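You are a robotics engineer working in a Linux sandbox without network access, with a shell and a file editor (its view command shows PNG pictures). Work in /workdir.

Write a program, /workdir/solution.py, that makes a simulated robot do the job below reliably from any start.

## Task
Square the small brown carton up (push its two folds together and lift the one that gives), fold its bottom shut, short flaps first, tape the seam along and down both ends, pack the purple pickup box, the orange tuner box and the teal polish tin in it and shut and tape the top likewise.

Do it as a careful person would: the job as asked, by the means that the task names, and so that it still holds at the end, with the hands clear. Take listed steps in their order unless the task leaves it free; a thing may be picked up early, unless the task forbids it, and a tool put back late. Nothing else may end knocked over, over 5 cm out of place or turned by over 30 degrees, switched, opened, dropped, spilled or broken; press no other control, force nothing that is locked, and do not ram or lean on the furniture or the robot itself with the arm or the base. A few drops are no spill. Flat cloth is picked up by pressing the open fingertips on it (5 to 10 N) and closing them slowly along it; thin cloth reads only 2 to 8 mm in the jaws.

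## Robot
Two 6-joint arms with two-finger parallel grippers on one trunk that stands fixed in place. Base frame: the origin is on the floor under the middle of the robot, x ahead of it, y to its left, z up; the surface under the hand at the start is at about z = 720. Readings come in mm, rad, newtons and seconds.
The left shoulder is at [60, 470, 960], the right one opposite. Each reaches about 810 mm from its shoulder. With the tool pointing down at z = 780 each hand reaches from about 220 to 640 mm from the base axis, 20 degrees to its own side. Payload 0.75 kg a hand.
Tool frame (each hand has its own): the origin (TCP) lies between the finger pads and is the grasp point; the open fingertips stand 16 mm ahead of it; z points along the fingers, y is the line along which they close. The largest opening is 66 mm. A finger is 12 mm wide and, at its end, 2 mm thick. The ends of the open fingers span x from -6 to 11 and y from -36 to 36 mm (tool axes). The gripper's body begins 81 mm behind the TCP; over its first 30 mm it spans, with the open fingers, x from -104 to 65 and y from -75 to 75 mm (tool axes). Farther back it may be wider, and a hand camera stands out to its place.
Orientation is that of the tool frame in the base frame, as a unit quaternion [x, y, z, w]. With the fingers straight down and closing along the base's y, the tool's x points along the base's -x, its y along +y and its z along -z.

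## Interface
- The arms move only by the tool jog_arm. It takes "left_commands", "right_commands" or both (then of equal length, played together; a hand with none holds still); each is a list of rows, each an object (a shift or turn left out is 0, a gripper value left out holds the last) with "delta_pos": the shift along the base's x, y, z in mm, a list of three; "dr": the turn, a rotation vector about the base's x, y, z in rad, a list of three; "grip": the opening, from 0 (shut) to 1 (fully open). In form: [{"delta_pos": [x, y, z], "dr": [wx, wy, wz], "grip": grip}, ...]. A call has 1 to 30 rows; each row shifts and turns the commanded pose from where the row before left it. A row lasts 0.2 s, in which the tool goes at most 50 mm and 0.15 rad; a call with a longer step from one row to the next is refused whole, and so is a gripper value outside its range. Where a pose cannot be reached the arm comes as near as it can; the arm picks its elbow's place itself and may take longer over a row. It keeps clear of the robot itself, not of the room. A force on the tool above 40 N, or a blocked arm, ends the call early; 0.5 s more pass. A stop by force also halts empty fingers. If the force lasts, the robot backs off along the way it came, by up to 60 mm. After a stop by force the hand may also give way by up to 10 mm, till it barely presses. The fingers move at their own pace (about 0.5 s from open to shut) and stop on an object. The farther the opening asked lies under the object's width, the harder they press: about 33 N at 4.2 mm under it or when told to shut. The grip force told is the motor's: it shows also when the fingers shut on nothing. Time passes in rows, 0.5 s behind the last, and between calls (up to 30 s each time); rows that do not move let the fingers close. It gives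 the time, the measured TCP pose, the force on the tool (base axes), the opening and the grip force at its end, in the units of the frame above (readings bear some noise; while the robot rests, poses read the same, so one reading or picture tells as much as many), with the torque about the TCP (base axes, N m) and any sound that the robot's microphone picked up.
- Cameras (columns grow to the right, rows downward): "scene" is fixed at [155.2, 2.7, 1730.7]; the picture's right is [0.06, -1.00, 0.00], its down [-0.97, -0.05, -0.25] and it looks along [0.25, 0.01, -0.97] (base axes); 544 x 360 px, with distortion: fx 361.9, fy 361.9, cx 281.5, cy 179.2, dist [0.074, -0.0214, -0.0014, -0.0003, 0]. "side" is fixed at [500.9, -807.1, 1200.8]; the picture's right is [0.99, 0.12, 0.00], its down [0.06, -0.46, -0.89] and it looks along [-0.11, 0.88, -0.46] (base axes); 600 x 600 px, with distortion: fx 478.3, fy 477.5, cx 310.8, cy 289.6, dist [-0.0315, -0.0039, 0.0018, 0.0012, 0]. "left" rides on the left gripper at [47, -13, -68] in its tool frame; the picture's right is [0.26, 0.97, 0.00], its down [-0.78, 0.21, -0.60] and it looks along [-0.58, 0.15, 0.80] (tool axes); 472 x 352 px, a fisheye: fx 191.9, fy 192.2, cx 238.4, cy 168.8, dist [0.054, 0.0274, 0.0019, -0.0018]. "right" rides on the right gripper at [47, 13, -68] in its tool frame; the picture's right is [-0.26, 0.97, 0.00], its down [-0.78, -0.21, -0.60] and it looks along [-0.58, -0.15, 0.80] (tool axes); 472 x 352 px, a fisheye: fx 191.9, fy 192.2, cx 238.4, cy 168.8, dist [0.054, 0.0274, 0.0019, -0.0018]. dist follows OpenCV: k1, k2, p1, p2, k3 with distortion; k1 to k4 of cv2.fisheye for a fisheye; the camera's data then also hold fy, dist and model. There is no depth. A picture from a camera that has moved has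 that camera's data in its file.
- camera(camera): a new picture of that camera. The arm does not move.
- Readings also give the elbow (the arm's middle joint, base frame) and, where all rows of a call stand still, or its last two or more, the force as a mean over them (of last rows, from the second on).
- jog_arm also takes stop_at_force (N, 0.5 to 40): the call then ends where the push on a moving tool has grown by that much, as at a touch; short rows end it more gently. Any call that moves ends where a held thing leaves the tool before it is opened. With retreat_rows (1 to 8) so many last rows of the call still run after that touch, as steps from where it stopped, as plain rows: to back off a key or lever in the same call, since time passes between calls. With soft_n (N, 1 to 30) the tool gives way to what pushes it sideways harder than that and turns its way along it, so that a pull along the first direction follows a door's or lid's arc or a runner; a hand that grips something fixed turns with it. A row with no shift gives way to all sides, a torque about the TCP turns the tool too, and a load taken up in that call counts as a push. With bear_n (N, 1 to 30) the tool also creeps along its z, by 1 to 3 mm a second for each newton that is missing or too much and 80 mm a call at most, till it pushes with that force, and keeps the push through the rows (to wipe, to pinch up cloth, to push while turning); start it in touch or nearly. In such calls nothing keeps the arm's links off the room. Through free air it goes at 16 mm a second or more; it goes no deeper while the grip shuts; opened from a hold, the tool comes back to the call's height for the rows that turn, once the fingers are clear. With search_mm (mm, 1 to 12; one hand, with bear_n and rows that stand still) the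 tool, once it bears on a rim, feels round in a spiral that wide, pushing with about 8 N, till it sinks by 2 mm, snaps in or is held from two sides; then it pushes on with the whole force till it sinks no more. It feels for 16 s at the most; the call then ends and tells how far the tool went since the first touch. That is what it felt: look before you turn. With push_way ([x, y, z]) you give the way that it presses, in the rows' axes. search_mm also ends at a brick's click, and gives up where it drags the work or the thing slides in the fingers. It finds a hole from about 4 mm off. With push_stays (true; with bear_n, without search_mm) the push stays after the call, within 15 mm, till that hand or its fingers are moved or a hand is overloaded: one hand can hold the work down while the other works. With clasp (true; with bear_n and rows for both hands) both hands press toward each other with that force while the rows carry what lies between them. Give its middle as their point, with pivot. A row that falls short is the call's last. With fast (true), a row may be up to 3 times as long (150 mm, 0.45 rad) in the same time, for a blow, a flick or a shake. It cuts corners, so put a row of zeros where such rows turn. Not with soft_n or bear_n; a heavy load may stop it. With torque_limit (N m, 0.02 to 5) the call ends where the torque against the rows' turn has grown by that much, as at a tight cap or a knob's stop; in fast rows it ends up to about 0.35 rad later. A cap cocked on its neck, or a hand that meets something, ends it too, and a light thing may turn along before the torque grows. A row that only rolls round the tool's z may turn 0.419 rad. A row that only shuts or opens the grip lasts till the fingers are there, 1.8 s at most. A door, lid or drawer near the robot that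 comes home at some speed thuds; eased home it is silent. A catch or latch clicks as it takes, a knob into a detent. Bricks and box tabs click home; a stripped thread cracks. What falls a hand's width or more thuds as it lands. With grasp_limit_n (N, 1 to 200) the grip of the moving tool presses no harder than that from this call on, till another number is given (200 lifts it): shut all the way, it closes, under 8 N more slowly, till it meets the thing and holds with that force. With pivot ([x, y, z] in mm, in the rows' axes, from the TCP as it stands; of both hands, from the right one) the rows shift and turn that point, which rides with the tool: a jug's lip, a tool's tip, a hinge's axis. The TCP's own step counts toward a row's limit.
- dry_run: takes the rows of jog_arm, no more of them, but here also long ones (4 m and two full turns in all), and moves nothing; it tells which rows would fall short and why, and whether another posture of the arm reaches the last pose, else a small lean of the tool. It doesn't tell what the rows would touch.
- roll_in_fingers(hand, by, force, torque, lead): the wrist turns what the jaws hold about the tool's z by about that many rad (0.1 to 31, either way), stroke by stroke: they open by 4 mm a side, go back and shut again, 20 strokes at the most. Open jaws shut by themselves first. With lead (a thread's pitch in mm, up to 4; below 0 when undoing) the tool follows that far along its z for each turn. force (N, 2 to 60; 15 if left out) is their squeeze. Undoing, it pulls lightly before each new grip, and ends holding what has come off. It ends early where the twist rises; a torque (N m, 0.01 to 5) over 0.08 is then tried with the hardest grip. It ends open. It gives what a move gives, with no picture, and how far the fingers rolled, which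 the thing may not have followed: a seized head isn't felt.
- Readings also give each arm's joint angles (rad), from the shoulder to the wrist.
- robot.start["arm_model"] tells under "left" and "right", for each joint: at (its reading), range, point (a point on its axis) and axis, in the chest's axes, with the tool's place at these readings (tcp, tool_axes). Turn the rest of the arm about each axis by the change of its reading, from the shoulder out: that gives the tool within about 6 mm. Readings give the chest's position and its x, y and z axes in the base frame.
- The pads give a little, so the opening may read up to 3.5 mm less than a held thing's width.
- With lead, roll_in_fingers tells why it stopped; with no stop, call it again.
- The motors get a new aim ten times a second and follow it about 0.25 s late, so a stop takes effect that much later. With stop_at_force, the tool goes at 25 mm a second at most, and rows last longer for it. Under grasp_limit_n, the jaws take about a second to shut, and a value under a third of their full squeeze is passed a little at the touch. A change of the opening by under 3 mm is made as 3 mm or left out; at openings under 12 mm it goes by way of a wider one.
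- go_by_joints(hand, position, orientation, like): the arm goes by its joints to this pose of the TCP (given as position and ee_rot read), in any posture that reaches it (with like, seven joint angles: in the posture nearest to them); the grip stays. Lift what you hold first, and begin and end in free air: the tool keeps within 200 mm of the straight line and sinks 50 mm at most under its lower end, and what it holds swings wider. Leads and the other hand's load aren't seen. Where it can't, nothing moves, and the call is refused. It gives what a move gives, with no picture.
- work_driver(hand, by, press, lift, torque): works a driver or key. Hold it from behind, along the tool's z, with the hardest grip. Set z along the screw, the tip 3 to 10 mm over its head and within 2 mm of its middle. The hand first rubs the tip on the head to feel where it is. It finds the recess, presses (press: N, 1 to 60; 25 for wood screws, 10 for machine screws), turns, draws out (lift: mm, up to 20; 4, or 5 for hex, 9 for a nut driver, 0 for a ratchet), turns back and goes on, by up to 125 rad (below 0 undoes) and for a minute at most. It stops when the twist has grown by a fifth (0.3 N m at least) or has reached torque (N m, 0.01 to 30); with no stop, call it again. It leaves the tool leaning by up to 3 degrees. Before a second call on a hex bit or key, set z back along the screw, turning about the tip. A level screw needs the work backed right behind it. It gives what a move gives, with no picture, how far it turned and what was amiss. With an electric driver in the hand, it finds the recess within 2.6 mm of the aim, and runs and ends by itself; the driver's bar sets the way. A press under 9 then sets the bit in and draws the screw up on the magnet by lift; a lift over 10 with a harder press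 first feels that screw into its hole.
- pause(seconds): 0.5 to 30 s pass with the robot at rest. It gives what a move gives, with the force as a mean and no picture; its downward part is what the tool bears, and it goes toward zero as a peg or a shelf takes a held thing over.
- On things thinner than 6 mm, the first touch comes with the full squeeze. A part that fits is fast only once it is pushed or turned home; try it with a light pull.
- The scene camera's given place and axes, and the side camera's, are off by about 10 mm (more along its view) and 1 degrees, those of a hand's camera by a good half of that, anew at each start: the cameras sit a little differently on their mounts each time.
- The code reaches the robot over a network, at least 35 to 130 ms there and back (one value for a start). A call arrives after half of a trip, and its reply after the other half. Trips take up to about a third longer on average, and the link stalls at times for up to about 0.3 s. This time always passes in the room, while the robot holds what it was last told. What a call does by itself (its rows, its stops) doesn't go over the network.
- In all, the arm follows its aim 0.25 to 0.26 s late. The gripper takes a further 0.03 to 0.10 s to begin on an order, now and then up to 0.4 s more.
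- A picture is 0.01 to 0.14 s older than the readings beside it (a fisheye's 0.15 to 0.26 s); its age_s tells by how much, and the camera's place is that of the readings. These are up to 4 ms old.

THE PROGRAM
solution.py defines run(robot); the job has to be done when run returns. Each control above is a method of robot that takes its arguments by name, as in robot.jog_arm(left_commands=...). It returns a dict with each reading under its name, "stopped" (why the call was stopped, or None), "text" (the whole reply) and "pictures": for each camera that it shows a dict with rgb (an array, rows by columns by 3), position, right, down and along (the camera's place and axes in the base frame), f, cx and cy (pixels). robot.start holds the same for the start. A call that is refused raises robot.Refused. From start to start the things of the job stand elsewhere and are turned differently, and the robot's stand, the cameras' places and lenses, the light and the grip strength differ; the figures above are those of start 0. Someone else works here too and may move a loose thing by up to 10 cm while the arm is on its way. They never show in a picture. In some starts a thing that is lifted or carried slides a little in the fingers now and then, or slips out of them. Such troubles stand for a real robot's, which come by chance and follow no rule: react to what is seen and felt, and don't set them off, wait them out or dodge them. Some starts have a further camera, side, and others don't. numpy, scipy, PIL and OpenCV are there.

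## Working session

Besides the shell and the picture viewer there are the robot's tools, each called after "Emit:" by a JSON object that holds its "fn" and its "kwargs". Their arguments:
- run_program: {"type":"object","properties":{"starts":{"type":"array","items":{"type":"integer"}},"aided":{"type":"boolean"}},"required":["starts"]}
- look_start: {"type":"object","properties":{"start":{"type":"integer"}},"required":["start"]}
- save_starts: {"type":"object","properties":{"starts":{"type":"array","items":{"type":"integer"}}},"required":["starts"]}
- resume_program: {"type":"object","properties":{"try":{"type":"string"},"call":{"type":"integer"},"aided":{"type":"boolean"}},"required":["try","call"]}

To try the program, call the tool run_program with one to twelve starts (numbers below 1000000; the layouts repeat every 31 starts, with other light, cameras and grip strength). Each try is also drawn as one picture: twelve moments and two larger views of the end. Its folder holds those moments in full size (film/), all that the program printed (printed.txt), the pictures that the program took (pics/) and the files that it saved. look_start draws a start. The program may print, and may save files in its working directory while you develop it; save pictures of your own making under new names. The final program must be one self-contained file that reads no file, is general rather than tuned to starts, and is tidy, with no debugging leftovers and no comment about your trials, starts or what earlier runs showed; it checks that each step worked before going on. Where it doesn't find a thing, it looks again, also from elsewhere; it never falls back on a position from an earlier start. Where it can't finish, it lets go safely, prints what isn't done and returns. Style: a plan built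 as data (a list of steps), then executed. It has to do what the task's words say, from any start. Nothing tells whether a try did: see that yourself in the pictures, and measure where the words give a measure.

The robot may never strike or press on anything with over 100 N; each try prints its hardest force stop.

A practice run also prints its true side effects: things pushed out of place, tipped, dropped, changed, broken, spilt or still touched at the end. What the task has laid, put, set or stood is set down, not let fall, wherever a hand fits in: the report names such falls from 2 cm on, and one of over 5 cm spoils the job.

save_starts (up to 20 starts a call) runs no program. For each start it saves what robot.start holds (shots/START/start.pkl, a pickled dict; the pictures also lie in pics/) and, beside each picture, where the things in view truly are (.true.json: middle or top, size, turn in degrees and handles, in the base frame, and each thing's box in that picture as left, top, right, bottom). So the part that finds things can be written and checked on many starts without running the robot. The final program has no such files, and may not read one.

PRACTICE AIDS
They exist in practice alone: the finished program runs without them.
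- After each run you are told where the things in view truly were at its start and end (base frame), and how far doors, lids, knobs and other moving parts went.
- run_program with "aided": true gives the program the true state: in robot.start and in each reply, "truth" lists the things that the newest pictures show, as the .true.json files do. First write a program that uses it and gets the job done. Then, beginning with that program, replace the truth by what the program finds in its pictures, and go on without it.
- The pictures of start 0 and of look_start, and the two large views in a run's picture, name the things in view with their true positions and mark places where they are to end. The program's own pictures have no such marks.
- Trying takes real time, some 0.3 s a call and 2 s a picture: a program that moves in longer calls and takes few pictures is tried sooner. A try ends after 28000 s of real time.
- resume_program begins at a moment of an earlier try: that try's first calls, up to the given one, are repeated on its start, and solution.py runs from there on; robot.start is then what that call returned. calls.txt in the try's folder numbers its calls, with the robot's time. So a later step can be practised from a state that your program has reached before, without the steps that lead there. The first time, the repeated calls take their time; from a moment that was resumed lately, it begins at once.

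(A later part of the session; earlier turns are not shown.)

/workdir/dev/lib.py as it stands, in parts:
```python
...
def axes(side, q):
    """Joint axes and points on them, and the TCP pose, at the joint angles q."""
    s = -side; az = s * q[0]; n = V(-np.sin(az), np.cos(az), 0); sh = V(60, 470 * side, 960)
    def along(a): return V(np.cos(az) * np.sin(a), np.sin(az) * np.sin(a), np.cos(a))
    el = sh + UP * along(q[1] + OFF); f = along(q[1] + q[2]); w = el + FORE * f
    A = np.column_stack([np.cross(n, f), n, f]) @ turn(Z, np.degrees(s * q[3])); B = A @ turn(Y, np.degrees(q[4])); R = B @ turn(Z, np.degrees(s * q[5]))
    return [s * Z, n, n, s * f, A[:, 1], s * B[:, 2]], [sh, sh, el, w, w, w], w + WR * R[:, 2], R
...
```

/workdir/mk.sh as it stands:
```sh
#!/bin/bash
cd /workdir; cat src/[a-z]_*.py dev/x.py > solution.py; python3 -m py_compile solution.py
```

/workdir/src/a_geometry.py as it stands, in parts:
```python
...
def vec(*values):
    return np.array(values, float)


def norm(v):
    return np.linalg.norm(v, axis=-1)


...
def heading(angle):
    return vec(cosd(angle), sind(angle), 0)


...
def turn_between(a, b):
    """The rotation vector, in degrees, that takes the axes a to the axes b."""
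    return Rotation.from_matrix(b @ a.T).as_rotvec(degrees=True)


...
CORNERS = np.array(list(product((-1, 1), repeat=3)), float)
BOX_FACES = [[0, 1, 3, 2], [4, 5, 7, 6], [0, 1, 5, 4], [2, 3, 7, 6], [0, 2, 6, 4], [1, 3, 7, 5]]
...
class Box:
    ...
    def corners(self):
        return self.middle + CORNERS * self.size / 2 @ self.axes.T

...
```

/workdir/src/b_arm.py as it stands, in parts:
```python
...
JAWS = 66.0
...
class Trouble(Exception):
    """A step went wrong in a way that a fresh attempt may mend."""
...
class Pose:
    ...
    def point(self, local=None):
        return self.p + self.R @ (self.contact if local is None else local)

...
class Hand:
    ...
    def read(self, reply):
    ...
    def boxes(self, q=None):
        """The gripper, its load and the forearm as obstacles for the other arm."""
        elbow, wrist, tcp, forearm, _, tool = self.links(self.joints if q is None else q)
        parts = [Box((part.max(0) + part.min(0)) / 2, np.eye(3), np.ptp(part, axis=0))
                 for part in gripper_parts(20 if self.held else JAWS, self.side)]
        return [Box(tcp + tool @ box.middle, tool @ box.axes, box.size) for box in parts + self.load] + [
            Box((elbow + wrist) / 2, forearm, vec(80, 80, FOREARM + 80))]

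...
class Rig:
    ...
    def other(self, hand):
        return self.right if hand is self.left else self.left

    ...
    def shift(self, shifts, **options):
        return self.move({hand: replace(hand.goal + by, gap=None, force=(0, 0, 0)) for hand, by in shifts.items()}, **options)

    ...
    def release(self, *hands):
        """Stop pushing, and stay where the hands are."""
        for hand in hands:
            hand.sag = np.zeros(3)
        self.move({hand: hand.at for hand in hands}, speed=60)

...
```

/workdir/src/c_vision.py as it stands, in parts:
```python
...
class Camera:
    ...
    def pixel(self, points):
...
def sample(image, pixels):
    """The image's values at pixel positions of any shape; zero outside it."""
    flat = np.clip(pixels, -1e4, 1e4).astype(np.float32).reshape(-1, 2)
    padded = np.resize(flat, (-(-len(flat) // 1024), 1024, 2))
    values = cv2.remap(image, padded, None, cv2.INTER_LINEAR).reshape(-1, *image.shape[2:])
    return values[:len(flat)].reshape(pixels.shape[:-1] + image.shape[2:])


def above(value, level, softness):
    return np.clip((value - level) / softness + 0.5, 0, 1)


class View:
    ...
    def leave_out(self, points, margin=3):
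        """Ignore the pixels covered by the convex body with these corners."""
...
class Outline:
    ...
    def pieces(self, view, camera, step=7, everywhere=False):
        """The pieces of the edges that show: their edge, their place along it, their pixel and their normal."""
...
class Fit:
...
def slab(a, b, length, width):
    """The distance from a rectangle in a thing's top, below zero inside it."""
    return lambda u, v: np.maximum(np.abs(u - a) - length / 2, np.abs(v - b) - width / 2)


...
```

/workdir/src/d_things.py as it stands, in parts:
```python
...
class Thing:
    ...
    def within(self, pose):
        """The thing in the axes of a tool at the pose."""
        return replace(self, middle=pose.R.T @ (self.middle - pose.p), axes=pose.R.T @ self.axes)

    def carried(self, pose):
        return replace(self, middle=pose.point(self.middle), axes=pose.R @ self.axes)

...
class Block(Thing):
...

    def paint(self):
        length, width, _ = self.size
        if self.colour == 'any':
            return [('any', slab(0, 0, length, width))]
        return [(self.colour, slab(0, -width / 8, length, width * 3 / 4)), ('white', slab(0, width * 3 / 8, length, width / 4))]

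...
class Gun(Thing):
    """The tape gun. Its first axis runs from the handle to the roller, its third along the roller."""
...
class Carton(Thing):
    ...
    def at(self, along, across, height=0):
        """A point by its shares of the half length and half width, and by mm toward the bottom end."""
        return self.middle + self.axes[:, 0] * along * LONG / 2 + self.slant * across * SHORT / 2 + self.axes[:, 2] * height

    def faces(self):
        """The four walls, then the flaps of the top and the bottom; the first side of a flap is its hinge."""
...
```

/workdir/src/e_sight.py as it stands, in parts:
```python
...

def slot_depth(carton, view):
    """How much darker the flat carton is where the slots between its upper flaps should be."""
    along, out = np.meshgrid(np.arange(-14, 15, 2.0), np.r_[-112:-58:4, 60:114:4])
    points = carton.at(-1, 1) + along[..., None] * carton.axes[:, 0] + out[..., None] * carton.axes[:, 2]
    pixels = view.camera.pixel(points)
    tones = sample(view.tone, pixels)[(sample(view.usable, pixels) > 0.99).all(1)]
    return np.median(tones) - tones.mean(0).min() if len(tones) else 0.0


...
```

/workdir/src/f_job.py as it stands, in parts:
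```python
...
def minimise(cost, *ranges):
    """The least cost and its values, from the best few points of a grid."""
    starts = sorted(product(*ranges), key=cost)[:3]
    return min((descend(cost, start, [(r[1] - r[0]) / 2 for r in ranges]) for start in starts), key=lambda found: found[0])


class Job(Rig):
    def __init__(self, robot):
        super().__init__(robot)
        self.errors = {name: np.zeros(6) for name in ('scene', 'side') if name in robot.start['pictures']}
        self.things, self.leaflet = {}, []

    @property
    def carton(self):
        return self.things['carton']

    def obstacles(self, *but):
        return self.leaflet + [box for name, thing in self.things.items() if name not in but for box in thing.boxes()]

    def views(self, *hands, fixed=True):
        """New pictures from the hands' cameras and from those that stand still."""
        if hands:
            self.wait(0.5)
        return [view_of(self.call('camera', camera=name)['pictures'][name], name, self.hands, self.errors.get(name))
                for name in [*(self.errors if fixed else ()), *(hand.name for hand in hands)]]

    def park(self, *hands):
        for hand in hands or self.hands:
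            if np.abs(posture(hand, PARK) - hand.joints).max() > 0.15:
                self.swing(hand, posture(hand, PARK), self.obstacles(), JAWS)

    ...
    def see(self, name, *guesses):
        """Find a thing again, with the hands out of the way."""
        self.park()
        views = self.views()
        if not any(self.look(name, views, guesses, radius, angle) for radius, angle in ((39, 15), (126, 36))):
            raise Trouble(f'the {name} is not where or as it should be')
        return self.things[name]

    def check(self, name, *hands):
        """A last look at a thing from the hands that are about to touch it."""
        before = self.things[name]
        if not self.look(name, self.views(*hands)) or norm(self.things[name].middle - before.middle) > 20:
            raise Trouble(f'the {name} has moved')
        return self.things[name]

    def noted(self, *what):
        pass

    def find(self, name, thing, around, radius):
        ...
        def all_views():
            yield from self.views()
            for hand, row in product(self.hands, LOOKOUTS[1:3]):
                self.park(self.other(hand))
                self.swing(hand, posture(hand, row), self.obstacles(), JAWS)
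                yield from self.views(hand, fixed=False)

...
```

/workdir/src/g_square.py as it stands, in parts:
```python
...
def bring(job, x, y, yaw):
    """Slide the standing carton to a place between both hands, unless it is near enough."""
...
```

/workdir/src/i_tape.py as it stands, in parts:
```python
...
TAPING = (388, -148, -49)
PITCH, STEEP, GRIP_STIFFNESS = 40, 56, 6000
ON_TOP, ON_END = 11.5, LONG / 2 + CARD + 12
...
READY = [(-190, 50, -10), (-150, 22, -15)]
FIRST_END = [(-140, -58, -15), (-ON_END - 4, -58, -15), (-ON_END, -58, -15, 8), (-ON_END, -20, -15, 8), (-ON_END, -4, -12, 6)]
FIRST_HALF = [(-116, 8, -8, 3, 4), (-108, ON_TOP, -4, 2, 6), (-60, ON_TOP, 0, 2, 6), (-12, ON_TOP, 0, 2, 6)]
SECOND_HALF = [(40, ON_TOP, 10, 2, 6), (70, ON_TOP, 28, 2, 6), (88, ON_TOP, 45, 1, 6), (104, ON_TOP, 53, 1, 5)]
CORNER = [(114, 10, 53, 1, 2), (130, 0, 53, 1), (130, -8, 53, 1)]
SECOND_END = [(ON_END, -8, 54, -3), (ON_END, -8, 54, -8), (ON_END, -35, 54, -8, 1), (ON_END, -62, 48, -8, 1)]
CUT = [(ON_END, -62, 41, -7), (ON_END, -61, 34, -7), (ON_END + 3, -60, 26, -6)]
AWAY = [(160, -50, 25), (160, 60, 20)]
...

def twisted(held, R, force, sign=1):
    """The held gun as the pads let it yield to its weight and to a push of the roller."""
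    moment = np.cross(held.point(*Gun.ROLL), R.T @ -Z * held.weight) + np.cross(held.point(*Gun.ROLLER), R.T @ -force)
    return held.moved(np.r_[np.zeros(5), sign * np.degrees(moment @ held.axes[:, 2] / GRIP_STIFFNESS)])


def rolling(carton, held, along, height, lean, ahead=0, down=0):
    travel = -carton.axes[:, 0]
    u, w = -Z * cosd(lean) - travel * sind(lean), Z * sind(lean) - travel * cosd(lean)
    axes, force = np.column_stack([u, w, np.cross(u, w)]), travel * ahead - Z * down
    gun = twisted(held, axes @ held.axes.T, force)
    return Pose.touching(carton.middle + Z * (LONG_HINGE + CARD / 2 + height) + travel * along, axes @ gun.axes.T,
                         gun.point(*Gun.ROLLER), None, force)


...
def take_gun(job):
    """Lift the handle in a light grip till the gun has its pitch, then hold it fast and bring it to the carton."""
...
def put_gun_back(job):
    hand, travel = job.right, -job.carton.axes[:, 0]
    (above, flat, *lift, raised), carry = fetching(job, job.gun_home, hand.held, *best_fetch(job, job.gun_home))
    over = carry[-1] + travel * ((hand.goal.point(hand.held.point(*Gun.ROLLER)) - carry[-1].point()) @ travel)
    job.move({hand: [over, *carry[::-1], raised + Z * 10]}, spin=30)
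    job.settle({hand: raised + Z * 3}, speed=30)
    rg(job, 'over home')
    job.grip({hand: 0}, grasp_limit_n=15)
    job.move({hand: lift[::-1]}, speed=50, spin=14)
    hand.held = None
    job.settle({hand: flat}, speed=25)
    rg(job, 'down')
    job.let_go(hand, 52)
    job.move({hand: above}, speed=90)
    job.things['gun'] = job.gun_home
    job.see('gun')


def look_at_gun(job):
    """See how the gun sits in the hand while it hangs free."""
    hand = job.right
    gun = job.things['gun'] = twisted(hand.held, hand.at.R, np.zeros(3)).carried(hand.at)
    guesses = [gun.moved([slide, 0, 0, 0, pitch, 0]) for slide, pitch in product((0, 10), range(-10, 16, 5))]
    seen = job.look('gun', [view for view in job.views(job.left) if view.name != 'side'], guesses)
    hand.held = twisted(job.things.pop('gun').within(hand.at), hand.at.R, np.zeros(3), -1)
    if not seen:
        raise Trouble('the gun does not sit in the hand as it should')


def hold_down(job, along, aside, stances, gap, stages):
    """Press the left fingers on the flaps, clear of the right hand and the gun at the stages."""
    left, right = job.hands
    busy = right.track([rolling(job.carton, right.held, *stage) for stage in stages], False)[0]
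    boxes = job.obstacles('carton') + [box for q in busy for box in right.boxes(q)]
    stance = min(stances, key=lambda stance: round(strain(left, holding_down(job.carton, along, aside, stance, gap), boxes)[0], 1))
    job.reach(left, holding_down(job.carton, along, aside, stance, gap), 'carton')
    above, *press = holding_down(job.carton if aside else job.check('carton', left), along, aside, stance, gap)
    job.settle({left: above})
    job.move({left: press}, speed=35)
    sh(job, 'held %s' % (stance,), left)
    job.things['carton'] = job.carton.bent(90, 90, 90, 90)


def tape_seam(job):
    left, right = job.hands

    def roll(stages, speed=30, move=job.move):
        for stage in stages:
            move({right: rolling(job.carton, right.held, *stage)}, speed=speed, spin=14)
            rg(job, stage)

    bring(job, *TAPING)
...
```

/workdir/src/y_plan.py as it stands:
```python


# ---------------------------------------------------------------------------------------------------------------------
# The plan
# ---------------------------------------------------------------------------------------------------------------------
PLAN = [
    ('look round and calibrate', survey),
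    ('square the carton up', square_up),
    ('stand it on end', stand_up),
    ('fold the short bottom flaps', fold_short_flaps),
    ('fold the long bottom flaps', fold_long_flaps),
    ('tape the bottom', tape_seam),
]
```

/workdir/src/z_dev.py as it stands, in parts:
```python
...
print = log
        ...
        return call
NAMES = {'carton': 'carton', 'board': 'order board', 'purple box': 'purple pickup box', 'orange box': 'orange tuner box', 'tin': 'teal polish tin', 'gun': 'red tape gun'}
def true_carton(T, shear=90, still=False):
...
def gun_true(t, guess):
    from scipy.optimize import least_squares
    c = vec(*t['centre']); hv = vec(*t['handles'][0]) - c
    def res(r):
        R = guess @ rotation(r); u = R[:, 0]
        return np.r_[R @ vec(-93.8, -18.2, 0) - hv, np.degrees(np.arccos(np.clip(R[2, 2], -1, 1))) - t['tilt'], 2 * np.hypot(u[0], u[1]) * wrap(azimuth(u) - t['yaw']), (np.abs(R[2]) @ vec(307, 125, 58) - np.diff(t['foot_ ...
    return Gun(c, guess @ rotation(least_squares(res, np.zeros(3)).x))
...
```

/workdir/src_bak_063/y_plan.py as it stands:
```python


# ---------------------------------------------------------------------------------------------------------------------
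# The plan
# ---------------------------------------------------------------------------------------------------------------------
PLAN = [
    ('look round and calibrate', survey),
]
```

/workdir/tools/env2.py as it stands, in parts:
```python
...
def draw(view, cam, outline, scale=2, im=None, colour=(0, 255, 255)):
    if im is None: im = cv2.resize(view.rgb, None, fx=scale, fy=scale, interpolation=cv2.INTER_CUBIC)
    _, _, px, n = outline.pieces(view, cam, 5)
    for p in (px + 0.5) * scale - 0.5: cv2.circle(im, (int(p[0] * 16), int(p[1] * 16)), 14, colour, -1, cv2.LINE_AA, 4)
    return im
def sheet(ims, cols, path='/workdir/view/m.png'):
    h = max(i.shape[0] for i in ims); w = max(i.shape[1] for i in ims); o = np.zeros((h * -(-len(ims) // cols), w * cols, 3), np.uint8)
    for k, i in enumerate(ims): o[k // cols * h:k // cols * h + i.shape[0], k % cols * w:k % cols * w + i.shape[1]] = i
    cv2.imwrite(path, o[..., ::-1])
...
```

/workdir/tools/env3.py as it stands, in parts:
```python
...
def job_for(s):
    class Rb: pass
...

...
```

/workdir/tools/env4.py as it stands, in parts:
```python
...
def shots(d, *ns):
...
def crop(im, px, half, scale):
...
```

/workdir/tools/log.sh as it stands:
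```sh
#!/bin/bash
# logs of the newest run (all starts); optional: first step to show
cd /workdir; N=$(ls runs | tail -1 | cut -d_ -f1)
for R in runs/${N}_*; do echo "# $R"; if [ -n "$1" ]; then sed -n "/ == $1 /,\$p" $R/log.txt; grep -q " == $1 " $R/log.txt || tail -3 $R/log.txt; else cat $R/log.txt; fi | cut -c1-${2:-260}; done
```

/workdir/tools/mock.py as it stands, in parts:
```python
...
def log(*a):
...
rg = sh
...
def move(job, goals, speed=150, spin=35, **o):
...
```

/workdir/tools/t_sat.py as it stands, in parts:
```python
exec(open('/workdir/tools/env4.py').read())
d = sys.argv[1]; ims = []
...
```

View /workdir/view/m.png

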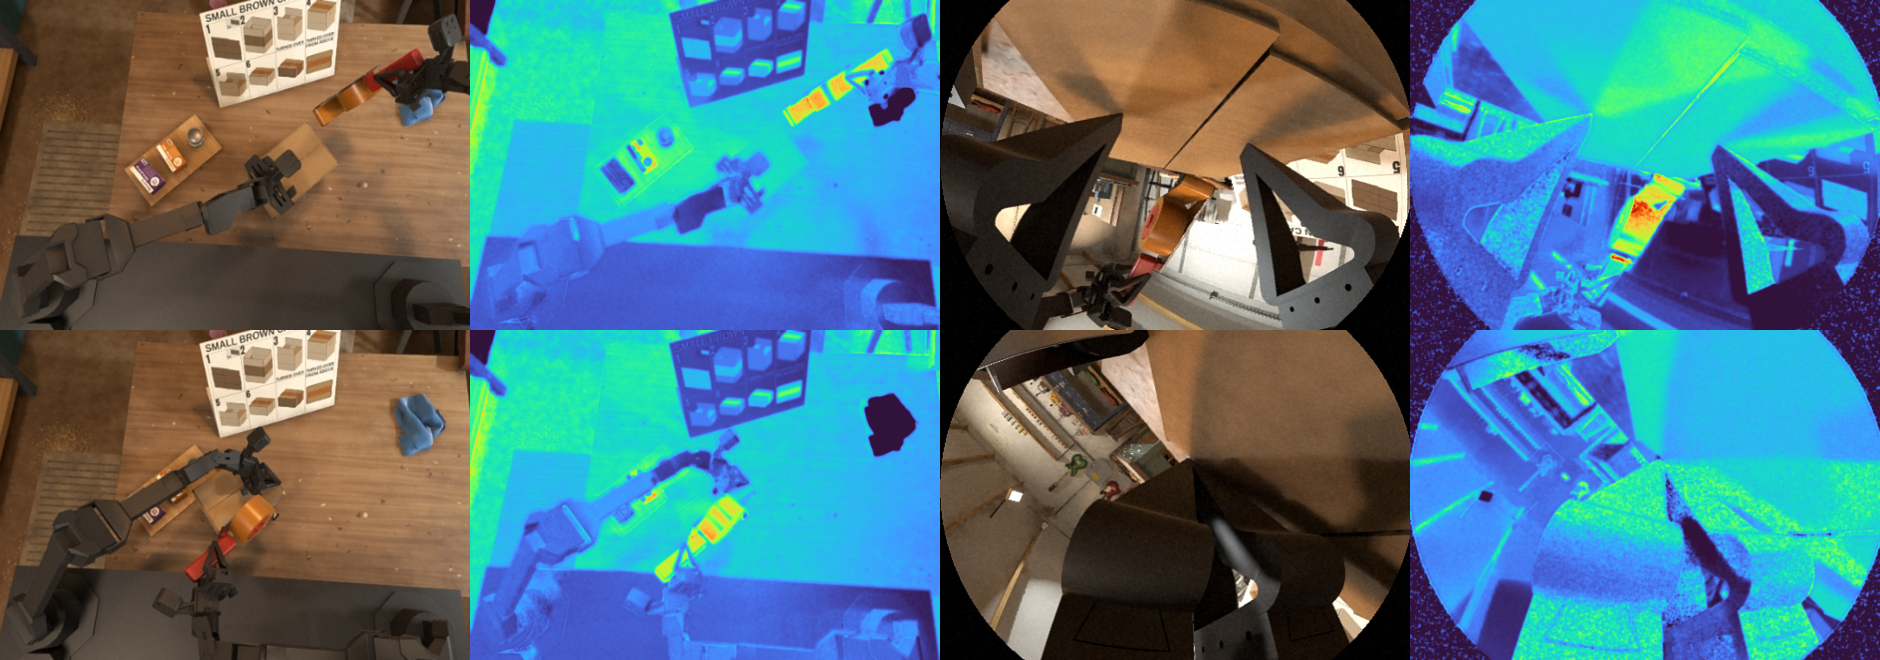

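```bash
cd /workdir && python3 - <<'EOF'
p='src/e_sight.py'; s=open(p).read()
a=s.index('def slot_depth')
s=s[:a]+'''def tinted(gun, views, others):
    """The held gun moved onto its strong colours in the views, and how much of it lies on them."""
    def share(view, tint, points, by):
        moved = gun.moved([*by[:3], 0, *by[3:]])
        return sample(tint, view.camera.pixel(moved.middle + points @ moved.axes.T))

    def cost(by):
        return 0.002 * norm(by / spread) ** 2 - np.concatenate([share(*seen, by) for seen in shown]).mean()

    spread, screens = vec(8, 4, 4, 8, 2), [box.corners()[BOX_FACES] for other in others for box in other.boxes()]
    for _ in range(2):
        shown = []
        for view in views:
            outline, strength = gun.outline(view.camera.place), view.redness + view.yellowness
            outline.faces = np.concatenate([outline.faces, *screens])
            points = outline.points(*outline.pieces(view, view.camera, 4)[:2])
            tint = above(strength, np.percentile(strength[view.usable > 0], 80) + 0.3, 0.4).astype(np.float32)
            shown.append((view, cv2.GaussianBlur(tint, (0, 0), 1.2), (points - gun.middle) @ gun.axes))
        least, by = minimise(cost, (0, 12, -12), (0, 8, -8), (0, 8, -8), (0, 5, -5, 10, -10, 15), (0, 3))
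        gun = gun.moved([*by[:3], 0, *by[3:]])
    return gun, -least


'''+s[a:]
open(p,'w').write(s)
EOF
cat > tools/t_gun.py <<'EOF'
exec(open('/workdir/tools/env4.py').read())
d = sys.argv[1]; ims = []
for n in map(int, sys.argv[2:]):
    job, V, t = shots(d, n - 2, n); h = job.right; g0 = twisted(h.held, h.at.R, np.zeros(3)).carried(h.at)
    g = gun_true(t['red tape gun'], g0.axes); g = replace(g, middle=g.middle + job.shift0)
    for W in (V, V[:1]):
        t0 = time.time(); f, m = tinted(g0, W, [true_carton(t)])
        print(n, '%.2f' % m, (f.point(*Gun.ROLLER) - g.point(*Gun.ROLLER)) @ g.axes, turn_between(g.axes, f.axes) @ g.axes, 'from', (g0.point(*Gun.ROLLER) - g.point(*Gun.ROLLER)) @ g.axes, '%.1fs' % (time.time() - t0))
        if W is V:
            for v, s in zip(V, (3, 2)):
                im = draw(v, v.camera, f.outline(v.camera.place), s); im = (im * (0.5 + 0.5 * cv2.resize(v.usable, im.shape[1::-1])[..., None])).astype(np.uint8)
                ims.append(crop(im, v.camera.pixel(g.middle), 200, s))
sheet(ims, 4)
EOF
python3 tools/t_gun.py runs/069_start0 280 312
```

```text
280 0.46 [ -5.6  28.7 -14.9] [-0.8  4.4  2.7] from [-29.1   7.6  51.5] 0.2s
280 0.60 [18.7 39.3 12.2] [-1.  -1.8  9.5] from [-29.1   7.6  51.5] 0.1sTraceback (most recent call last):
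  File "/workdir/tools/t_gun.py", line 7, in <module>
    t0 = time.time(); f, m = tinted(g0, W, [true_carton(t)])
                             ~~~~~~^^^^^^^^^^^^^^^^^^^^^^^^^
  File "/workdir/src/e_sight.py", line 99, in tinted
    least, by = minimise(cost, (0, 12, -12), (0, 8, -8), (0, 8, -8), (0, 5, -5, 10, -10, 15), (0, 3))
                ~~~~~~~~^^^^^^^^^^^^^^^^^^^^^^^^^^^^^^^^^^^^^^^^^^^^^^^^^^^^^^^^^^^^^^^^^^^^^^^^^^^^^
  File "/workdir/src/f_job.py", line 59, in minimise
    starts = sorted(product(*ranges), key=cost)[:3]
             ~~~~~~^^^^^^^^^^^^^^^^^^^^^^^^^^^^
  File "/workdir/src/e_sight.py", line 88, in cost
    return 0.002 * norm(by / spread) ** 2 - np.concatenate([share(*seen, by) for seen in shown]).mean()
                                                            ~~~~~^^^^^^^^^^^
  File "/workdir/src/e_sight.py", line 85, in share
    return sample(tint, view.camera.pixel(moved.middle + points @ moved.axes.T))
  File "/workdir/src/c_vision.py", line 60, in sample
    values = cv2.remap(image, padded, None, cv2.INTER_LINEAR).reshape(-1, *image.shape[2:])
             ~~~~~~~~~^^^^^^^^^^^^^^^^^^^^^^^^^^^^^^^^^^^^^^^
cv2.error: OpenCV(4.12.0) /io/opencv/modules/imgproc/src/imgwarp.cpp:1703: error: (-215:Assertion failed) !_map1.empty() in function 'remap'
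```

```bash
cd /workdir && python3 - <<'EOF'
p='src/e_sight.py'; s=open(p).read()
a=s.index('def tinted'); b=s.index('def slot_depth')
s=s[:a]+'''def tinted(gun, views):
    """The held gun moved till its silhouette covers the strong colours in the views, and how much of it does."""
    def moved(by):
        return gun.moved([*by[:3], 0, *by[3:]])

    def cover(by):
        sums, bodies = np.zeros(2), moved(by).bodies()
        for view, tint in zip(views, tints):
            mask = np.zeros(tint.shape[:2], np.uint8)
            for body in bodies:
                hull = cv2.convexHull(np.round(view.camera.pixel(body) * 16).astype(np.int32))
                cv2.fillConvexPoly(mask, hull, 255, cv2.LINE_AA, 4)
            sums += mask.ravel().astype(np.float32) @ tint.reshape(-1, 2) / 255
        return sums

    def cost(by):
        vivid, area = cover(by)
        return 8 * norm(by / vec(8, 4, 4, 8, 2)) ** 2 + area - 2 * vivid

    tints = []
    for view in views:
        strength = view.redness + view.yellowness
        vivid = above(strength, np.percentile(strength[view.usable > 0], 80) + 0.25, 0.3)
        tints.append(np.dstack([vivid * view.usable, view.usable]).astype(np.float32))
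    _, by = minimise(cost, (0, 12), (0, 8), (0, 8), (0, 5, -5, 10, -10, 15), (0, 3))
    vivid, area = cover(by)
    return moved(by), vivid / (area + 200)


'''+s[b:]
open(p,'w').write(s)
p='src/d_things.py'; s=open(p).read()
s=s.replace('''    def paint(self):
        return [('red', slab(''','''    def bodies(self):
        """The corners of the convex parts that are strongly coloured: handle, roll, and the roller with the tape to it."""
        rims = np.array([heading(angle) + Z * side for angle, side in product(range(0, 360, 20), (-1, 1))])
        parts = (self.HANDLE + CORNERS * (63, 9, 15), self.ROLL + rims * (53, 53, 22.5),
                 np.concatenate([self.ROLLER + rims * (11, 11, 22.5), self.ROLL + rims[:2] * (0, 0, 22.5)]))
        return [self.middle + part @ self.axes.T for part in parts]

    def paint(self):
        return [('red', slab(''')
open(p,'w').write(s)
EOF
sed -i 's/f, m = tinted(g0, W, \[true_carton(t)\])/f, m = tinted(g0, W)/' tools/t_gun.py
python3 tools/t_gun.py runs/069_start0 280 312
```

```text
280 0.72 [-1.7  2.1  1.8] [-0.5 -0.  -0.2] from [-29.1   7.6  51.5] 0.3s
280 0.73 [-2.2  2.1  3.8] [-0.5 -0.  -0.2] from [-29.1   7.6  51.5] 0.2s
312 0.80 [-14.   -9.   -8.8] [ 7.2  1.3 -6.5] from [-38.5 -26.5   2.3] 0.4s
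312 0.80 [-8.8 -8.7 -9.5] [ 7.2  1.2 -5. ] from [-38.5 -26.5   2.3] 0.3s
```

View /workdir/view/m.png

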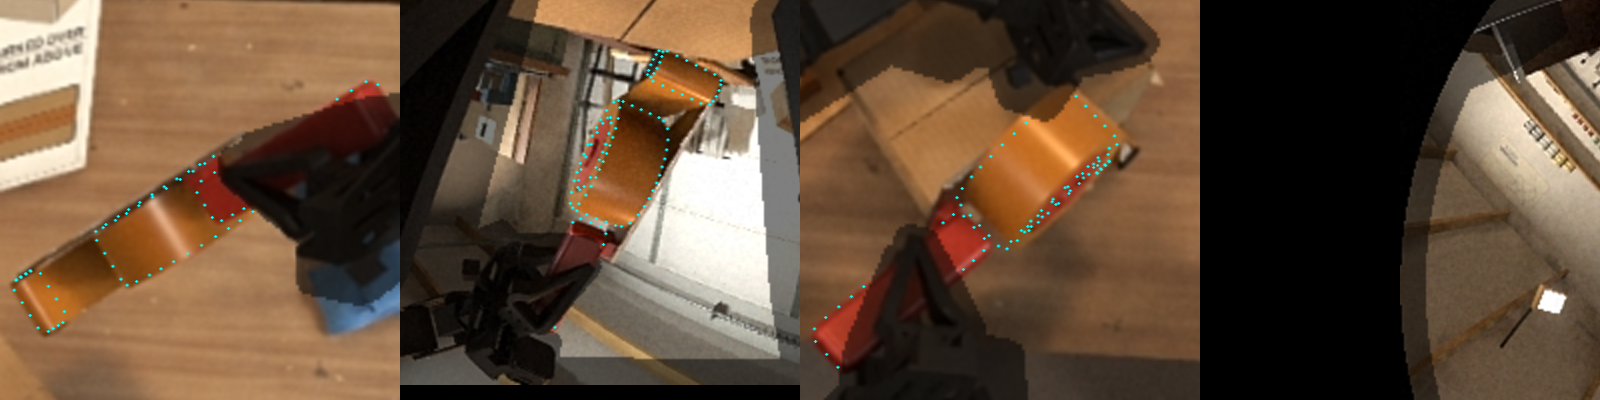

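```bash
cd /workdir && python3 - <<'EOF'
p='src/i_tape.py'; s=open(p).read()
a=s.index('def look_at_gun'); b=s.index('def hold_down')
s=s[:a]+'''def look_at_gun(job, *hands):
    """See how the gun sits in the right hand while it hangs free."""
    hand, views = job.right, job.views(*hands, fixed=['scene'])
    for view in views[1:]:
        view.leave_out(job.carton.faces()[:4].reshape(-1, 3), 2)
    gun, share = tinted(twisted(hand.held, hand.at.R, np.zeros(3)).carried(hand.at), views)
    job.noted('gun', gun, Fit(0, share, 0, 0, 0))
    if share < 0.5:
        raise Trouble('the gun does not sit in the hand as it should')
    hand.held = twisted(gun.within(hand.at), hand.at.R, np.zeros(3), -1)


'''+s[b:]
s=s.replace('''    job.check('carton', left)
    look_at_gun(job)''','''    job.check('carton', left)
    look_at_gun(job, left)''')
open(p,'w').write(s)
p='src/f_job.py'; s=open(p).read()
s=s.replace("def views(self, *hands, fixed=True):","def views(self, *hands, fixed=None):").replace("[*(self.errors if fixed else ()), *(hand","[*(self.errors if fixed is None else fixed), *(hand").replace("fixed=False","fixed=()")
open(p,'w').write(s)
p='src/d_things.py'; s=open(p).read()
s=s.replace('''    @property
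    def spread(self):
        return Thing.spread if self.axes[2, 2] > 0.9 else (3, 3, 3, 2.5, 8, 5)

''','')
open(p,'w').write(s)
EOF
./mk.sh; cat tools/mock_x.py 2>/dev/null; echo "tinted = lambda gun, views: (gun, 1)" >> tools/mock_x.py; A=5 B=6 python3 tools/mock.py 0 2
```

```text
_commands = Hand.commands
def commands(h, goals):
    out = _commands(h, [replace(g, force=(0, 0, 0)) for g in goals]); h.goal = goals[-1]; return out
Hand.commands = commands
FRICTION = FRICTION * 0
0 t [175] calls 75 cpu 3 tape the botto r things [92]:0 tape the botto r things [93]:0 tape the botto r things [94]:0
2 t [184] calls 77 cpu 4 tape the botto r things [92]:2 tape the botto r things [93]:2 tape the botto r things [94]:2
```

Emit:
{"fn": "resume_program", "kwargs": {"try": "068_start0", "call": 229, "aided": true}}

```text
start 0: the program ran to its end; ended at 661 s after 122 calls; force stops 0; side effects: none; picture: runs/070_start0/film.png
truly, at the start (base frame, mm): small brown carton middle [357.0, -93.0, 722.0], turned -82.0 degrees; purple pickup box middle [366.0, 298.0, 749.0], turned 46.0 degrees; small brown carton inside top [313.0, -99.0, 793.0], turned -82.0 degrees; orange tuner box middle [431.0, 228.0, 751.0], turned 39.0 degrees; teal polish tin middle [496.0, 158.0, 754.0], turned 43.0 degrees; small brown carton left wall middle [352.0, -58.0, 728.0], turned to 2.0 degrees (shut 90.0, open 0.0); order board middle [431.0, 228.0, 724.0], turned 43.0 degrees; small brown carton left bottom flap middle [270.0, -70.0, 728.0], turned to 0.0 degrees (shut 90.0, open 0.0); small brown carton front bottom flap middle [271.0, -105.0, 722.0], turned to 0.0 degrees (shut 90.0, open 0.0); small brown carton left top flap middle [433.0, -46.0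, 728.0], turned to 0.0 degrees (shut 90.0, open 0.0); small brown carton front top flap middle [442.0, -80.0, 722.0], turned to 0.0 degrees (shut 90.0, open 0.0); small brown carton back wall middle [377.0, -231.0, 731.0], turned to 178.0 degrees (shut 90.0, open 0.0); small brown carton back bottom flap middle [291.0, -243.0, 731.0], turned to 0.0 degrees (shut 90.0, open 0.0); small brown carton back top flap middle [462.0, -219.0, 731.0], turned to 0.0 degrees (shut 90.0, open 0.0); small brown carton right wall middle [382.0, -266.0, 724.0], turned to 2.0 degrees (shut 90.0, open 0.0); small brown carton right bottom flap middle [300.0, -278.0, 724.0], turned to -0.0 degrees (shut 90.0, open 0.0)
truly, at the end (base frame, mm): small brown carton middle [456.0, 69.0, 841.0], turned 138.0 degrees; purple pickup box middle [366.0, 298.0, 749.0], turned 46.0 degrees; small brown carton inside top [408.0, 16.0, 886.0], turned 138.0 degrees; orange tuner box middle [431.0, 228.0, 751.0], turned 39.0 degrees; teal polish tin middle [496.0, 158.0, 754.0], turned 43.0 degrees; red tape gun middle [388.0, -550.0, 749.0], turned -31.0 degrees
truly, parts that move: small brown carton left wall turns from 90 (shut) to 0 (open) degrees: 2 at the start, 2 to 89.6 on the way, 89.6 at the end; small brown carton left bottom flap turns from 90 (shut) to 0 (open) degrees: 0 at the start, 0 to 90 on the way, 87.2 at the end; small brown carton front bottom flap turns from 90 (shut) to 0 (open) degrees: 0 at the start, 0 to 90.3 on the way, 52.3 at the end; small brown carton left top flap turns from 90 (shut) to 0 (open) degrees: 0 at the start, 0 to 0 on the way, -0 at the end; small brown carton front top flap turns from 90 (shut) to 0 (open) degrees: 0 at the start, 0 to 1.5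 on the way, 1 at the end; small brown carton back wall turns from 90 (shut) to 0 (open) degrees: 178 at the start, 90.4 to 178 on the way, 90.4 at the end; small brown carton back bottom flap turns from 90 (shut) to 0 (open) degrees: 0 at the start, 0 to 90.3 on the way, 52.6 at the end; small brown carton back top flap turns from 90 (shut) to 0 (open) degrees: 0 at the start, -1.8 to 0.6 on the way, 0.2 at the end
```

```bash
cd /workdir && tools/log.sh 5 | tail -n +7
```

```text
250  look gun m0.50 n337 err [-5 3 0]
256 grasped -15 -1 R[-434 -231 -145] L90 t57 y0 in [5 5 -3] [-4 -40 12] e[0 1 3] f[-1 2 0] o25 C[385 -144] d-49 [50 0]
258 raised R[-478 -266 -154] L37 t35 y-44 in [9 6 -8] [2 -5 0] e[0 0 -1] f[-4 2 -3] o22 C[385 -144] d-49 [50 0]
260 ready R[-181 -14 30] L-11 t6 y-2 in [16 -8 -8] [-1 -5 0] e[0 0 -7] f[-3 5 -2] o22 C[385 -144] d-49 [50 50]
265  look carton m0.51 n370 err [-1 -2 0] th0 [2 0 2 -3] C[385 -144 841] d-49 th87 B[50 89 50 89]
269 held (0, 42) l e[-4 2 1] f[3 -5 24] C[386 -143 841] d-48 th87
272 (-150 22 -15) R[-143 -12 10] L-15 t6 y0 in [16 -8 -7] [1 -5 0] e[-3 0 2] f[3 -3 -6] o22 C[386 -143] d-48 
276  look carton m0.46 n351 err [-1 -2 0] th0 [0 -1 0 1] C[386 -143 841] d-48 th87
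279  look gun m0.82 n0 roller err [-1 3 -1] [2 0 1]
281 (-140 -58 -15) R[-136 -3 -59] L-17 t1 y-1 in [17 -7 -6] [-1 -5 -1] e[1 0 0] f[0 0 -2] o22 C[386 -143] d-48 
282 (-124 -58 -15) R[-121 -3 -61] L-16 t1 y-2 in [16 -7 -6] [-2 -5 0] e[1 1 -2] f[-3 3 -4] o22 C[386 -143] d-48 
283 (-120 -58 -15 8) R[-121 -16 -63] L-15 t2 y-9 in [18 -8 -7] [-8 -9 14] e[2 4 1] f[-7 -2 -4] o26 C[386 -143] d-48 
284 (-120 -20 -15 8) R[-121 -22 -28] L-15 t2 y-13 in [19 -7 -8] [-11 -11 14] e[5 4 -2] f[-7 1 -7] o26 C[386 -143] d-48 
285 (-120 -4 -12 6) R[-121 -20 -13] L-11 t4 y-11 in [19 -8 -9] [-10 -11 14] e[16 4 3] f[-5 1 -7] o26 C[386 -143] d-48 
286 (-116 8 -8 3 4) R[-120 -18 -11] L-6 t4 y-6 in [21 -8 -6] [-5 -8 7] e[12 -2 -7] f[-4 3 -4] o23 C[386 -143] d-48 
287 (-108 11 -4 2 6) R[-120 -14 -12] L0 t4 y-2 in [22 -8 -5] [-1 -5 4] e[2 -6 -12] f[-4 4 -3] o22 C[386 -143] d-48 
288 (-60 11 0 2 6) R[-120 -13 -11] L12 t3 y-1 in [22 -8 -5] [1 -5 8] e[-32 -9 -14] f[-7 4 -3] o23 C[386 -143] d-48 
289 (-12 11 0 2 6) R[-121 -31 -5] L22 t10 y-9 in [22 -7 -6] [-9 -9 14] e[-54 -10 -14] f[-10 5 -3] o26 C[386 -143] d-48 
301 held (-45, 60, -45) l e[-5 -1 2] f[4 -5 28] o0 C[393 3 841] d-46 th90
302 (40 11 10 2 6) R[-49 -109 -17] L7 t0 y4 in [29 -6 -2] [1 -2 2] e[14 -8 -12] f[-1 -3 -6] o22 C[394 3] d-46 
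303 (70 11 28 2 6) R[-8 -110 -21] L22 t0 y2 in [29 -5 -1] [-1 -2 1] e[21 -8 -16] f[-2 -4 -5] o22 C[394 3] d-46 
304 (88 11 45 1 6) R[0 -106 -25] L38 t-1 y2 in [29 -5 -3] [0 -2 1] e[15 -7 -20] f[-2 -2 -4] o22 C[394 3] d-46 
305 (104 11 53 1 5) R[11 -105 -23] L47 t-1 y2 in [28 -5 -3] [-1 -2 1] e[13 -6 -20] f[-3 -3 -4] o22 C[394 3] d-46 
306 (114 10 53 1 2) R[7 -102 -7] L53 t-1 y1 in [28 -5 -3] [0 -2 1] e[8 -3 -11] f[-4 -4 -5] o22 C[394 4] d-46 
307 (130 0 53 1) R[10 -104 -2] L56 t0 y1 in [27 -5 -3] [0 -3 1] e[1 -1 -3] f[-4 -4 -5] o22 C[394 4] d-46 
308 (130 -8 53 1) R[12 -103 -11] L56 t0 y0 in [27 -5 -3] [-1 -3 1] e[2 0 -4] f[-2 -1 -4] o22 C[395 4] d-46 
309  look gun m0.76 n0 roller err [-3 -6 -1] [0 0 -2]
312 (130 -8 53 1) R[31 -104 -6] L53 t0 y2 in [27 -5 -4] [0 -3 1] e[3 2 4] f[-4 -4 -4] o22 C[395 4] d-46 
313 (120 -8 54 -3) R[-12 -104 19] L63 t1 y3 in [26 -4 -4] [0 -3 1] e[-18 2 12] f[0 0 -3] o22 C[395 4] d-46 
314 (120 -8 54 -8) R[-46 -103 54] L74 t3 y4 in [25 -4 -3] [0 -3 1] e[-41 1 24] f[-4 -4 -4] o22 C[395 4] d-46 
315 (120 -35 54 -8 1) R[-45 -103 20] L73 t3 y4 in [25 -4 -4] [0 -3 1] e[-42 2 22] f[1 1 -3] o22 C[395 4] d-46 
316 (120 -62 48 -8 1) R[-55 -108 -10] L69 t4 y4 in [27 -4 -3] [0 -3 1] e[-47 -1 18] f[4 4 -6] o22 C[395 4] d-46 
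321 (120 -62 41 -7) R[-59 -105 -12] L62 t3 y3 in [26 -4 -4] [0 -3 1] e[-46 1 18] f[4 4 -4] o22 C[395 4] d-46 
322 (120 -61 34 -7) R[-67 -106 -15] L56 t3 y3 in [27 -4 -3] [0 -3 1] e[-49 1 18] f[4 4 -5] o22 C[395 4] d-46 
323 (123 -60 26 -6) R[-60 -104 -27] L45 t2 y2 in [27 -5 -3] [1 -3 0] e[-48 3 15] f[3 5 -5] o22 C[395 4] d-46 
323  heard 
324 (160 -50 25) R[56 -107 -50] L26 t1 y2 in [30 -4 -3] [0 -3 1] e[-2 -1 3] f[0 1 -6] o22 C[395 4] d-46 
325 (160 60 20) R[60 -103 59] L20 t1 y2 in [29 -6 -3] [-1 -3 0] e[-2 3 3] f[1 1 -6] o22 C[395 4] d-46 
333 over home R[-545 -454 -153] L38 t36 y-44 in [19 5 -4] [0 -9 0] e[-1 1 -1] f[1 0 4] o22 C[408 17] d-42 [53 52]
338 down R[-510 -462 -147] L90 t57 y-1 in [14 4 0] [4 -41 1] e[-1 0 0] f[4 -4 8] o22 C[408 17] d-42 [53 52]
344  look gun m0.71 n193 err [-4 4 0]
346  look carton m0.15 n279 err [-62 -138 -3] th-1 [37 7 40 2] C[408 17 841] d-42 th90 B[53 87 52 87]
346  look carton m0.22 n279 err [-50 -56 -1] th-3 [37 2 42 -1] C[408 17 841] d-42 th90 B[53 87 52 87]
346 FAILED Trouble('the carton is not where or as it should be') [('tape_seam', 1873), ('see', 1260)] 
351  l e[1 -1 6] f[0 0 0] r e[-3 2 1] f[0 -1 0] C[408 17 841] d-42 th90 B[53 87 52 87]
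```

```bash
cd /workdir && ls dev; grep -n "^def " dev/steps.py; cat runs/041_*/log.txt | cut -c1-200 | head -50
```

```text
aid.py
cam.py
e.py
lib.py
model.py
steps.py
x.py
2:def tip(p, R, at=LOW, grip=None): return (p - R @ at, R, grip)
3:def touch_down(b, h, way=-Z, far=25, force=4):
6:def slide_flat(b, m, fold, yaw):
18:def open_tube(b, m, tilts=(23, 24), push=21):
51:def held_by(h, m0, p0, R0):
55:def stand_up(b, m, spot, yaw):
70:def swivel(b, m, spot, yaw):
79:def flap_frames(m, short):
85:def on_flap(f, phi, rho, tilt, roll=0, grip=0, along=0):
88:def best_roll(h, make, rolls=(0, 180)):
91:def park(b, h):
94:def start_flap(b, h, m, f, to=42):
101:def take_gun(b, u=-46, tilt=0):
109:def finger(p, R, side, gap, F=None, h=None):
114:def fork(b, h, corner, along, inward, tag=''):
153:def turn_over(b, m, spot, az, az1, F=13, h=58):
169:def item(b, name):
171:def irep(b, name):
173:def relay(b, name, spot, az1, F=12):
184:def pack(b, name, along, lam, F=200, tilt=20):
192:def close_flaps(b, m, hand=1, F=8):
209 (76 11 5 (0, -6)) off[ -1. -11.   4.] roller [77.  8. 11.] lean 5 tilt 4 yaw 1 hand [156.  61.  99.] fR [0. 7.] fL [ 8. 22.] [ 371. -110.  841.] kb=90 fb=90 ft=3 lb=90 rb=90
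211 (84 11 20 (0, -6)) off[  3. -29.   4.] roller [82. 12. 11.] lean 21 tilt 4 yaw 1 hand [170.  59.  87.] fR [1. 6.] fL [ 6. 23.] [ 371. -111.  841.] kb=90 kt=-1 fb=90 ft=3 lb=90 rb=90
213 (88 11 35 (0, -6)) off[ 21. -52.   4.] roller [75. 16. 11.] lean 40 tilt 6 yaw 1 hand [185.  43.  69.] fR [2. 7.] fL [ 6. 23.] [ 371. -111.  841.] kb=90 kt=-1 fb=90 ft=3 lb=90 rb=90
215 (92 11 50 (0, -6)) off[ 37. -76.   4.] roller [81. 16. 10.] lean 54 tilt 6 yaw 3 hand [196.  31.  51.] fR [2. 4.] fL [ 6. 22.] [ 371. -111.  841.] kb=90 kt=-1 fb=90 ft=3 lb=90 rb=90
   ! 216 None ['heard: rip']
217 (98 11 55 (0, -6)) off[ 47. -82.   4.] roller [92.  1.  9.] lean 56 tilt 1 yaw 1 hand [197.  30.  49.] fR [2. 5.] fL [ 6. 22.] [ 371. -111.  841.] kb=90 kt=-1 fb=90 ft=3 lb=90 rb=90
219 (104 11 55 (0, -5)) off[ 55. -81.   4.] roller [93. -1. 10.] lean 56 tilt 1 yaw 0 hand [197.  28.  49.] fR [-0.  2.] fL [ 7. 22.] [ 371. -111.  841.] kb=90 kt=-1 fb=90 ft=3 lb=90 rb=90
220 (112 10 55 (0, -2)) off[ 25. -76.   4.] roller [155.  -7. -26.] lean 39 tilt -6 yaw 5 hand [193.  59.  49.] fR [-3. -4.] fL [ 7. 22.] [ 371. -111.  841.] kb=90 kt=-1 fb=90 ft=3 lb=90 rb=90
222 (120 2 55 None) off[ 16. -70.  26.] roller [122.  -3.  -7.] lean 54 tilt -1 yaw -1 hand [190.  64.  51.] fR [-1. -5.] fL [ 6. 22.] [ 371. -111.  841.] kb=90 kt=-1 fb=90 ft=3 lb=90 rb=90
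224 (122 -6 55 None) off[ 18. -68.  24.] roller [121.  -1.  -5.] lean 55 tilt -0 yaw -0 hand [190.  64.  51.] fR [-3. -4.] fL [ 5. 22.] [ 371. -111.  841.] kb=90 kt=-1 fb=90 ft=3 lb=90 rb=90
225 (119 -6 55 (-4, 0)) off[ 18. -68.  27.] roller [120.  -1. -10.] lean 54 tilt -1 yaw 1 hand [189.  70.  51.] fR [ 2. -4.] fL [ 4. 21.] [ 371. -111.  841.] kb=90 kt=-1 fb=90 ft=3 lb=90 rb=90
   ! 226 None ['heard: rip']
226 (119 -6 55 (-8, 0)) off[ 18. -70.  34.] roller [122.   3. -17.] lean 52 tilt 0 yaw 2 hand [186.  79.  48.] fR [ 8. -4.] fL [ 3. 20.] [ 372. -112.  841.] kb=90 fb=90 ft=2 lb=90 rb=90
   ! 227 None ['heard: rip']
227 (119 -20 55 (-8, 0)) off[ 17. -80.  39.] roller [122.  14. -27.] lean 52 tilt -1 yaw 8 hand [186.  87.  35.] fR [ 9. -4.] fL [ 2. 19.] [ 373. -113.  841.] kb=90 fb=90 ft=2 lb=90 rb=90
   ! 228 None ['heard: rip']
228 (119 -40 55 (-8, 0)) off[ 16. -86.  47.] roller [121.   8. -51.] lean 53 tilt 0 yaw 2 hand [186.  89.  35.] fR [11. -5.] fL [ 2. 20.] [ 373. -113.  841.] kb=90 fb=90 ft=2 lb=90 rb=90
229 (119 -60 55 (-8, 0)) off[ 16. -87.  44.] roller [122.   2. -56.] lean 51 tilt -1 yaw 1 hand [183.  96.  34.] fR [ 8. -2.] fL [ 2. 20.] [ 373. -114.  841.] kb=90 fb=90 ft=1 lb=90 rb=90
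232 (119 -60 45 (-7, 0)) off[ 16. -88.  48.] roller [121.   1. -65.] lean 45 tilt 4 yaw -1 hand [181.  95.  34.] fR [ 8. -6.] fL [ 2. 21.] [ 373. -114.  841.] kb=90 fb=90 ft=1 lb=90 rb=90
   ! 233 None ['heard: snap']
233 (119 -60 35 (-7, 0)) off[ 15. -88.  46.] roller [124.   2. -57.] lean 37 tilt 5 yaw -2 hand [178.  96.  35.] fR [ 8. -6.] fL [ 3. 20.] [ 375. -114.  841.] kb=90 kt=2 fb=90 lb=90 rb=90
234 (119 -60 25 (-7, 0)) off[ 14. -89.  41.] roller [130.   0. -54.] lean 27 tilt 5 yaw -4 hand [177.  96.  35.] fR [ 9. -4.] fL [ 1. 20.] [ 375. -115.  841.] kb=90 kt=2 fb=90 lb=90 rb=90
235 (160 -50 25 None) off[ 17. -81.  35.] roller [155. -11. -40.] lean 31 tilt -1 yaw -5 hand [185.  78.  45.] fR [-2. -3.] fL [ 3. 21.] [ 375. -115.  841.] kb=90 kt=2 fb=90 lb=90 rb=90
236 (170 60 25 None) off[ 10. -75.  41.] roller [181.  -9.  51.] lean 28 tilt 1 yaw -3 hand [182.  78.  46.] fR [ 0. -6.] fL [ 2. 20.] [ 375. -115.  841.] kb=90 kt=2 fb=90 lb=90 rb=90
   ? ik left margin -0.11 jump 0.16 [ 38.1  59.9  11.3  32.7  86.4 -52.4] [ 500.4  -11.9 1002. ]
   ! 238 None ['left hand out of reach, approached as far as the arm can: row 4 (row 4: the arm is stretched; short by 28.0 mm and 0.0 rad)']
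122, in go
    if r['stopped'] and 'as was asked' not in r['stopped'] and s.strict: raise RuntimeError(r['stopped'])
                                                                         ^^^^^^^^^^^^^^^^^^^^^^^^^^^^^^^^
RuntimeError: out of reach
```

```bash
cd /workdir && python3 - <<'EOF'
p='src/i_tape.py'; s=open(p).read()
s=s.replace("PITCH, STEEP, GRIP_STIFFNESS = 40, 56, 6000","PITCH, STEEP = 40, 56")
a=s.index('FIRST_END ='); b=s.index('SECOND_HALF =')
s=s[:a]+'''FIRST_END = [(-140, -56, -15), (-ON_END - 4, -56, -15), (-ON_END, -56, -15, 8), (-ON_END, -20, -15, 8), (-ON_END, 2, -12, 5),
             (-118, 14, -9, 2), (-110, 20, -6, 1)]
FIRST_HALF = [(-100, ON_TOP, -4, 1, 6), (-60, ON_TOP, 0, 2, 6), (-12, ON_TOP, 0, 2, 6), (-12, ON_TOP, 0, 0, 5)]
'''+s[b:]
a=s.index('def twisted'); b=s.index('def rolling')
s=s[:a]+'''def twisted(held, R, force, sign=1):
    """The held gun as it prises the jaws apart under its weight and a push of the roller."""
    moment = np.cross(held.point(*Gun.ROLL), R.T @ -Z * held.weight) + np.cross(held.point(*Gun.ROLLER), R.T @ -force)
    angle = sign * np.sign(moment[2]) * np.interp(abs(moment[2]), (0, 300, 600, 1100, 2000), (0, 1.5, 8, 15, 18))
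    return held.moved(np.r_[np.zeros(3), held.axes[2] * angle])


'''+s[b:]
a=s.index('def tape_seam')
s=s[:a]+'''def roll(job, stages, speed=30, move=Job.move):
    for stage in stages:
        move(job, {job.right: rolling(job.carton, job.right.held, *stage)}, speed=speed, spin=14)
        rg(job, stage)


def fetch_gun(job):
    bring(job, *TAPING)
    take_gun(job)


def tape_first_half(job):
    left = job.left
    hold_down(job, 40, 0, [(0, 42), (0, 38), (0, 47)], JAWS, FIRST_HALF[-1:])
    roll(job, READY[1:], 80, Job.settle)
    job.check('carton', left)
    look_at_gun(job, left)
    roll(job, FIRST_END[:1], 60, Job.settle)
    roll(job, FIRST_END[1:] + FIRST_HALF)
    job.views(left)


def tape_second_half(job):
    left = job.left
    job.release(left)
    job.shift({left: Z * 30 - job.carton.axes[:, 0] * 25}, speed=60)
    job.shift({left: np.cross(Z, job.carton.axes[:, 0]) * 110}, speed=90)
    hold_down(job, 10, 53, product((-45, -55, -35), (54, 48, 60), (-45, 0)), 0, FIRST_HALF[-1:] + SECOND_HALF + CUT[:1])
    roll(job, SECOND_HALF + CORNER)
    look_at_gun(job)
    roll(job, CORNER[-1:], move=Job.settle)
    roll(job, SECOND_END)
    job.views(left)
    job.sounds = ''
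    roll(job, CUT)
    log('  heard', job.sounds)
    roll(job, AWAY, 70)
    job.release(left)
    job.shift({left: Z * 60})
    job.park(left)
'''
s=s.replace("    job.see('gun')\n","    job.see('gun')\n    job.see('carton')\n")
open(p,'w').write(s)
p='src/y_plan.py'; s=open(p).read()
s=s.replace("    ('tape the bottom', tape_seam),\n","""    ('fetch the tape gun', fetch_gun),
    ('tape the bottom from its near end', tape_first_half),
    ('tape the bottom down its far end', tape_second_half),
    ('put the tape gun back', put_gun_back),
""")
open(p,'w').write(s)
EOF
./mk.sh; A=5 python3 tools/mock.py 0
```

```text
0 t [63, 93, 146, 177] calls 77 cpu 3 fetch the tape r things [94]:0 fetch the tape r things [95]:0 fetch the tape r things [96]:0
```

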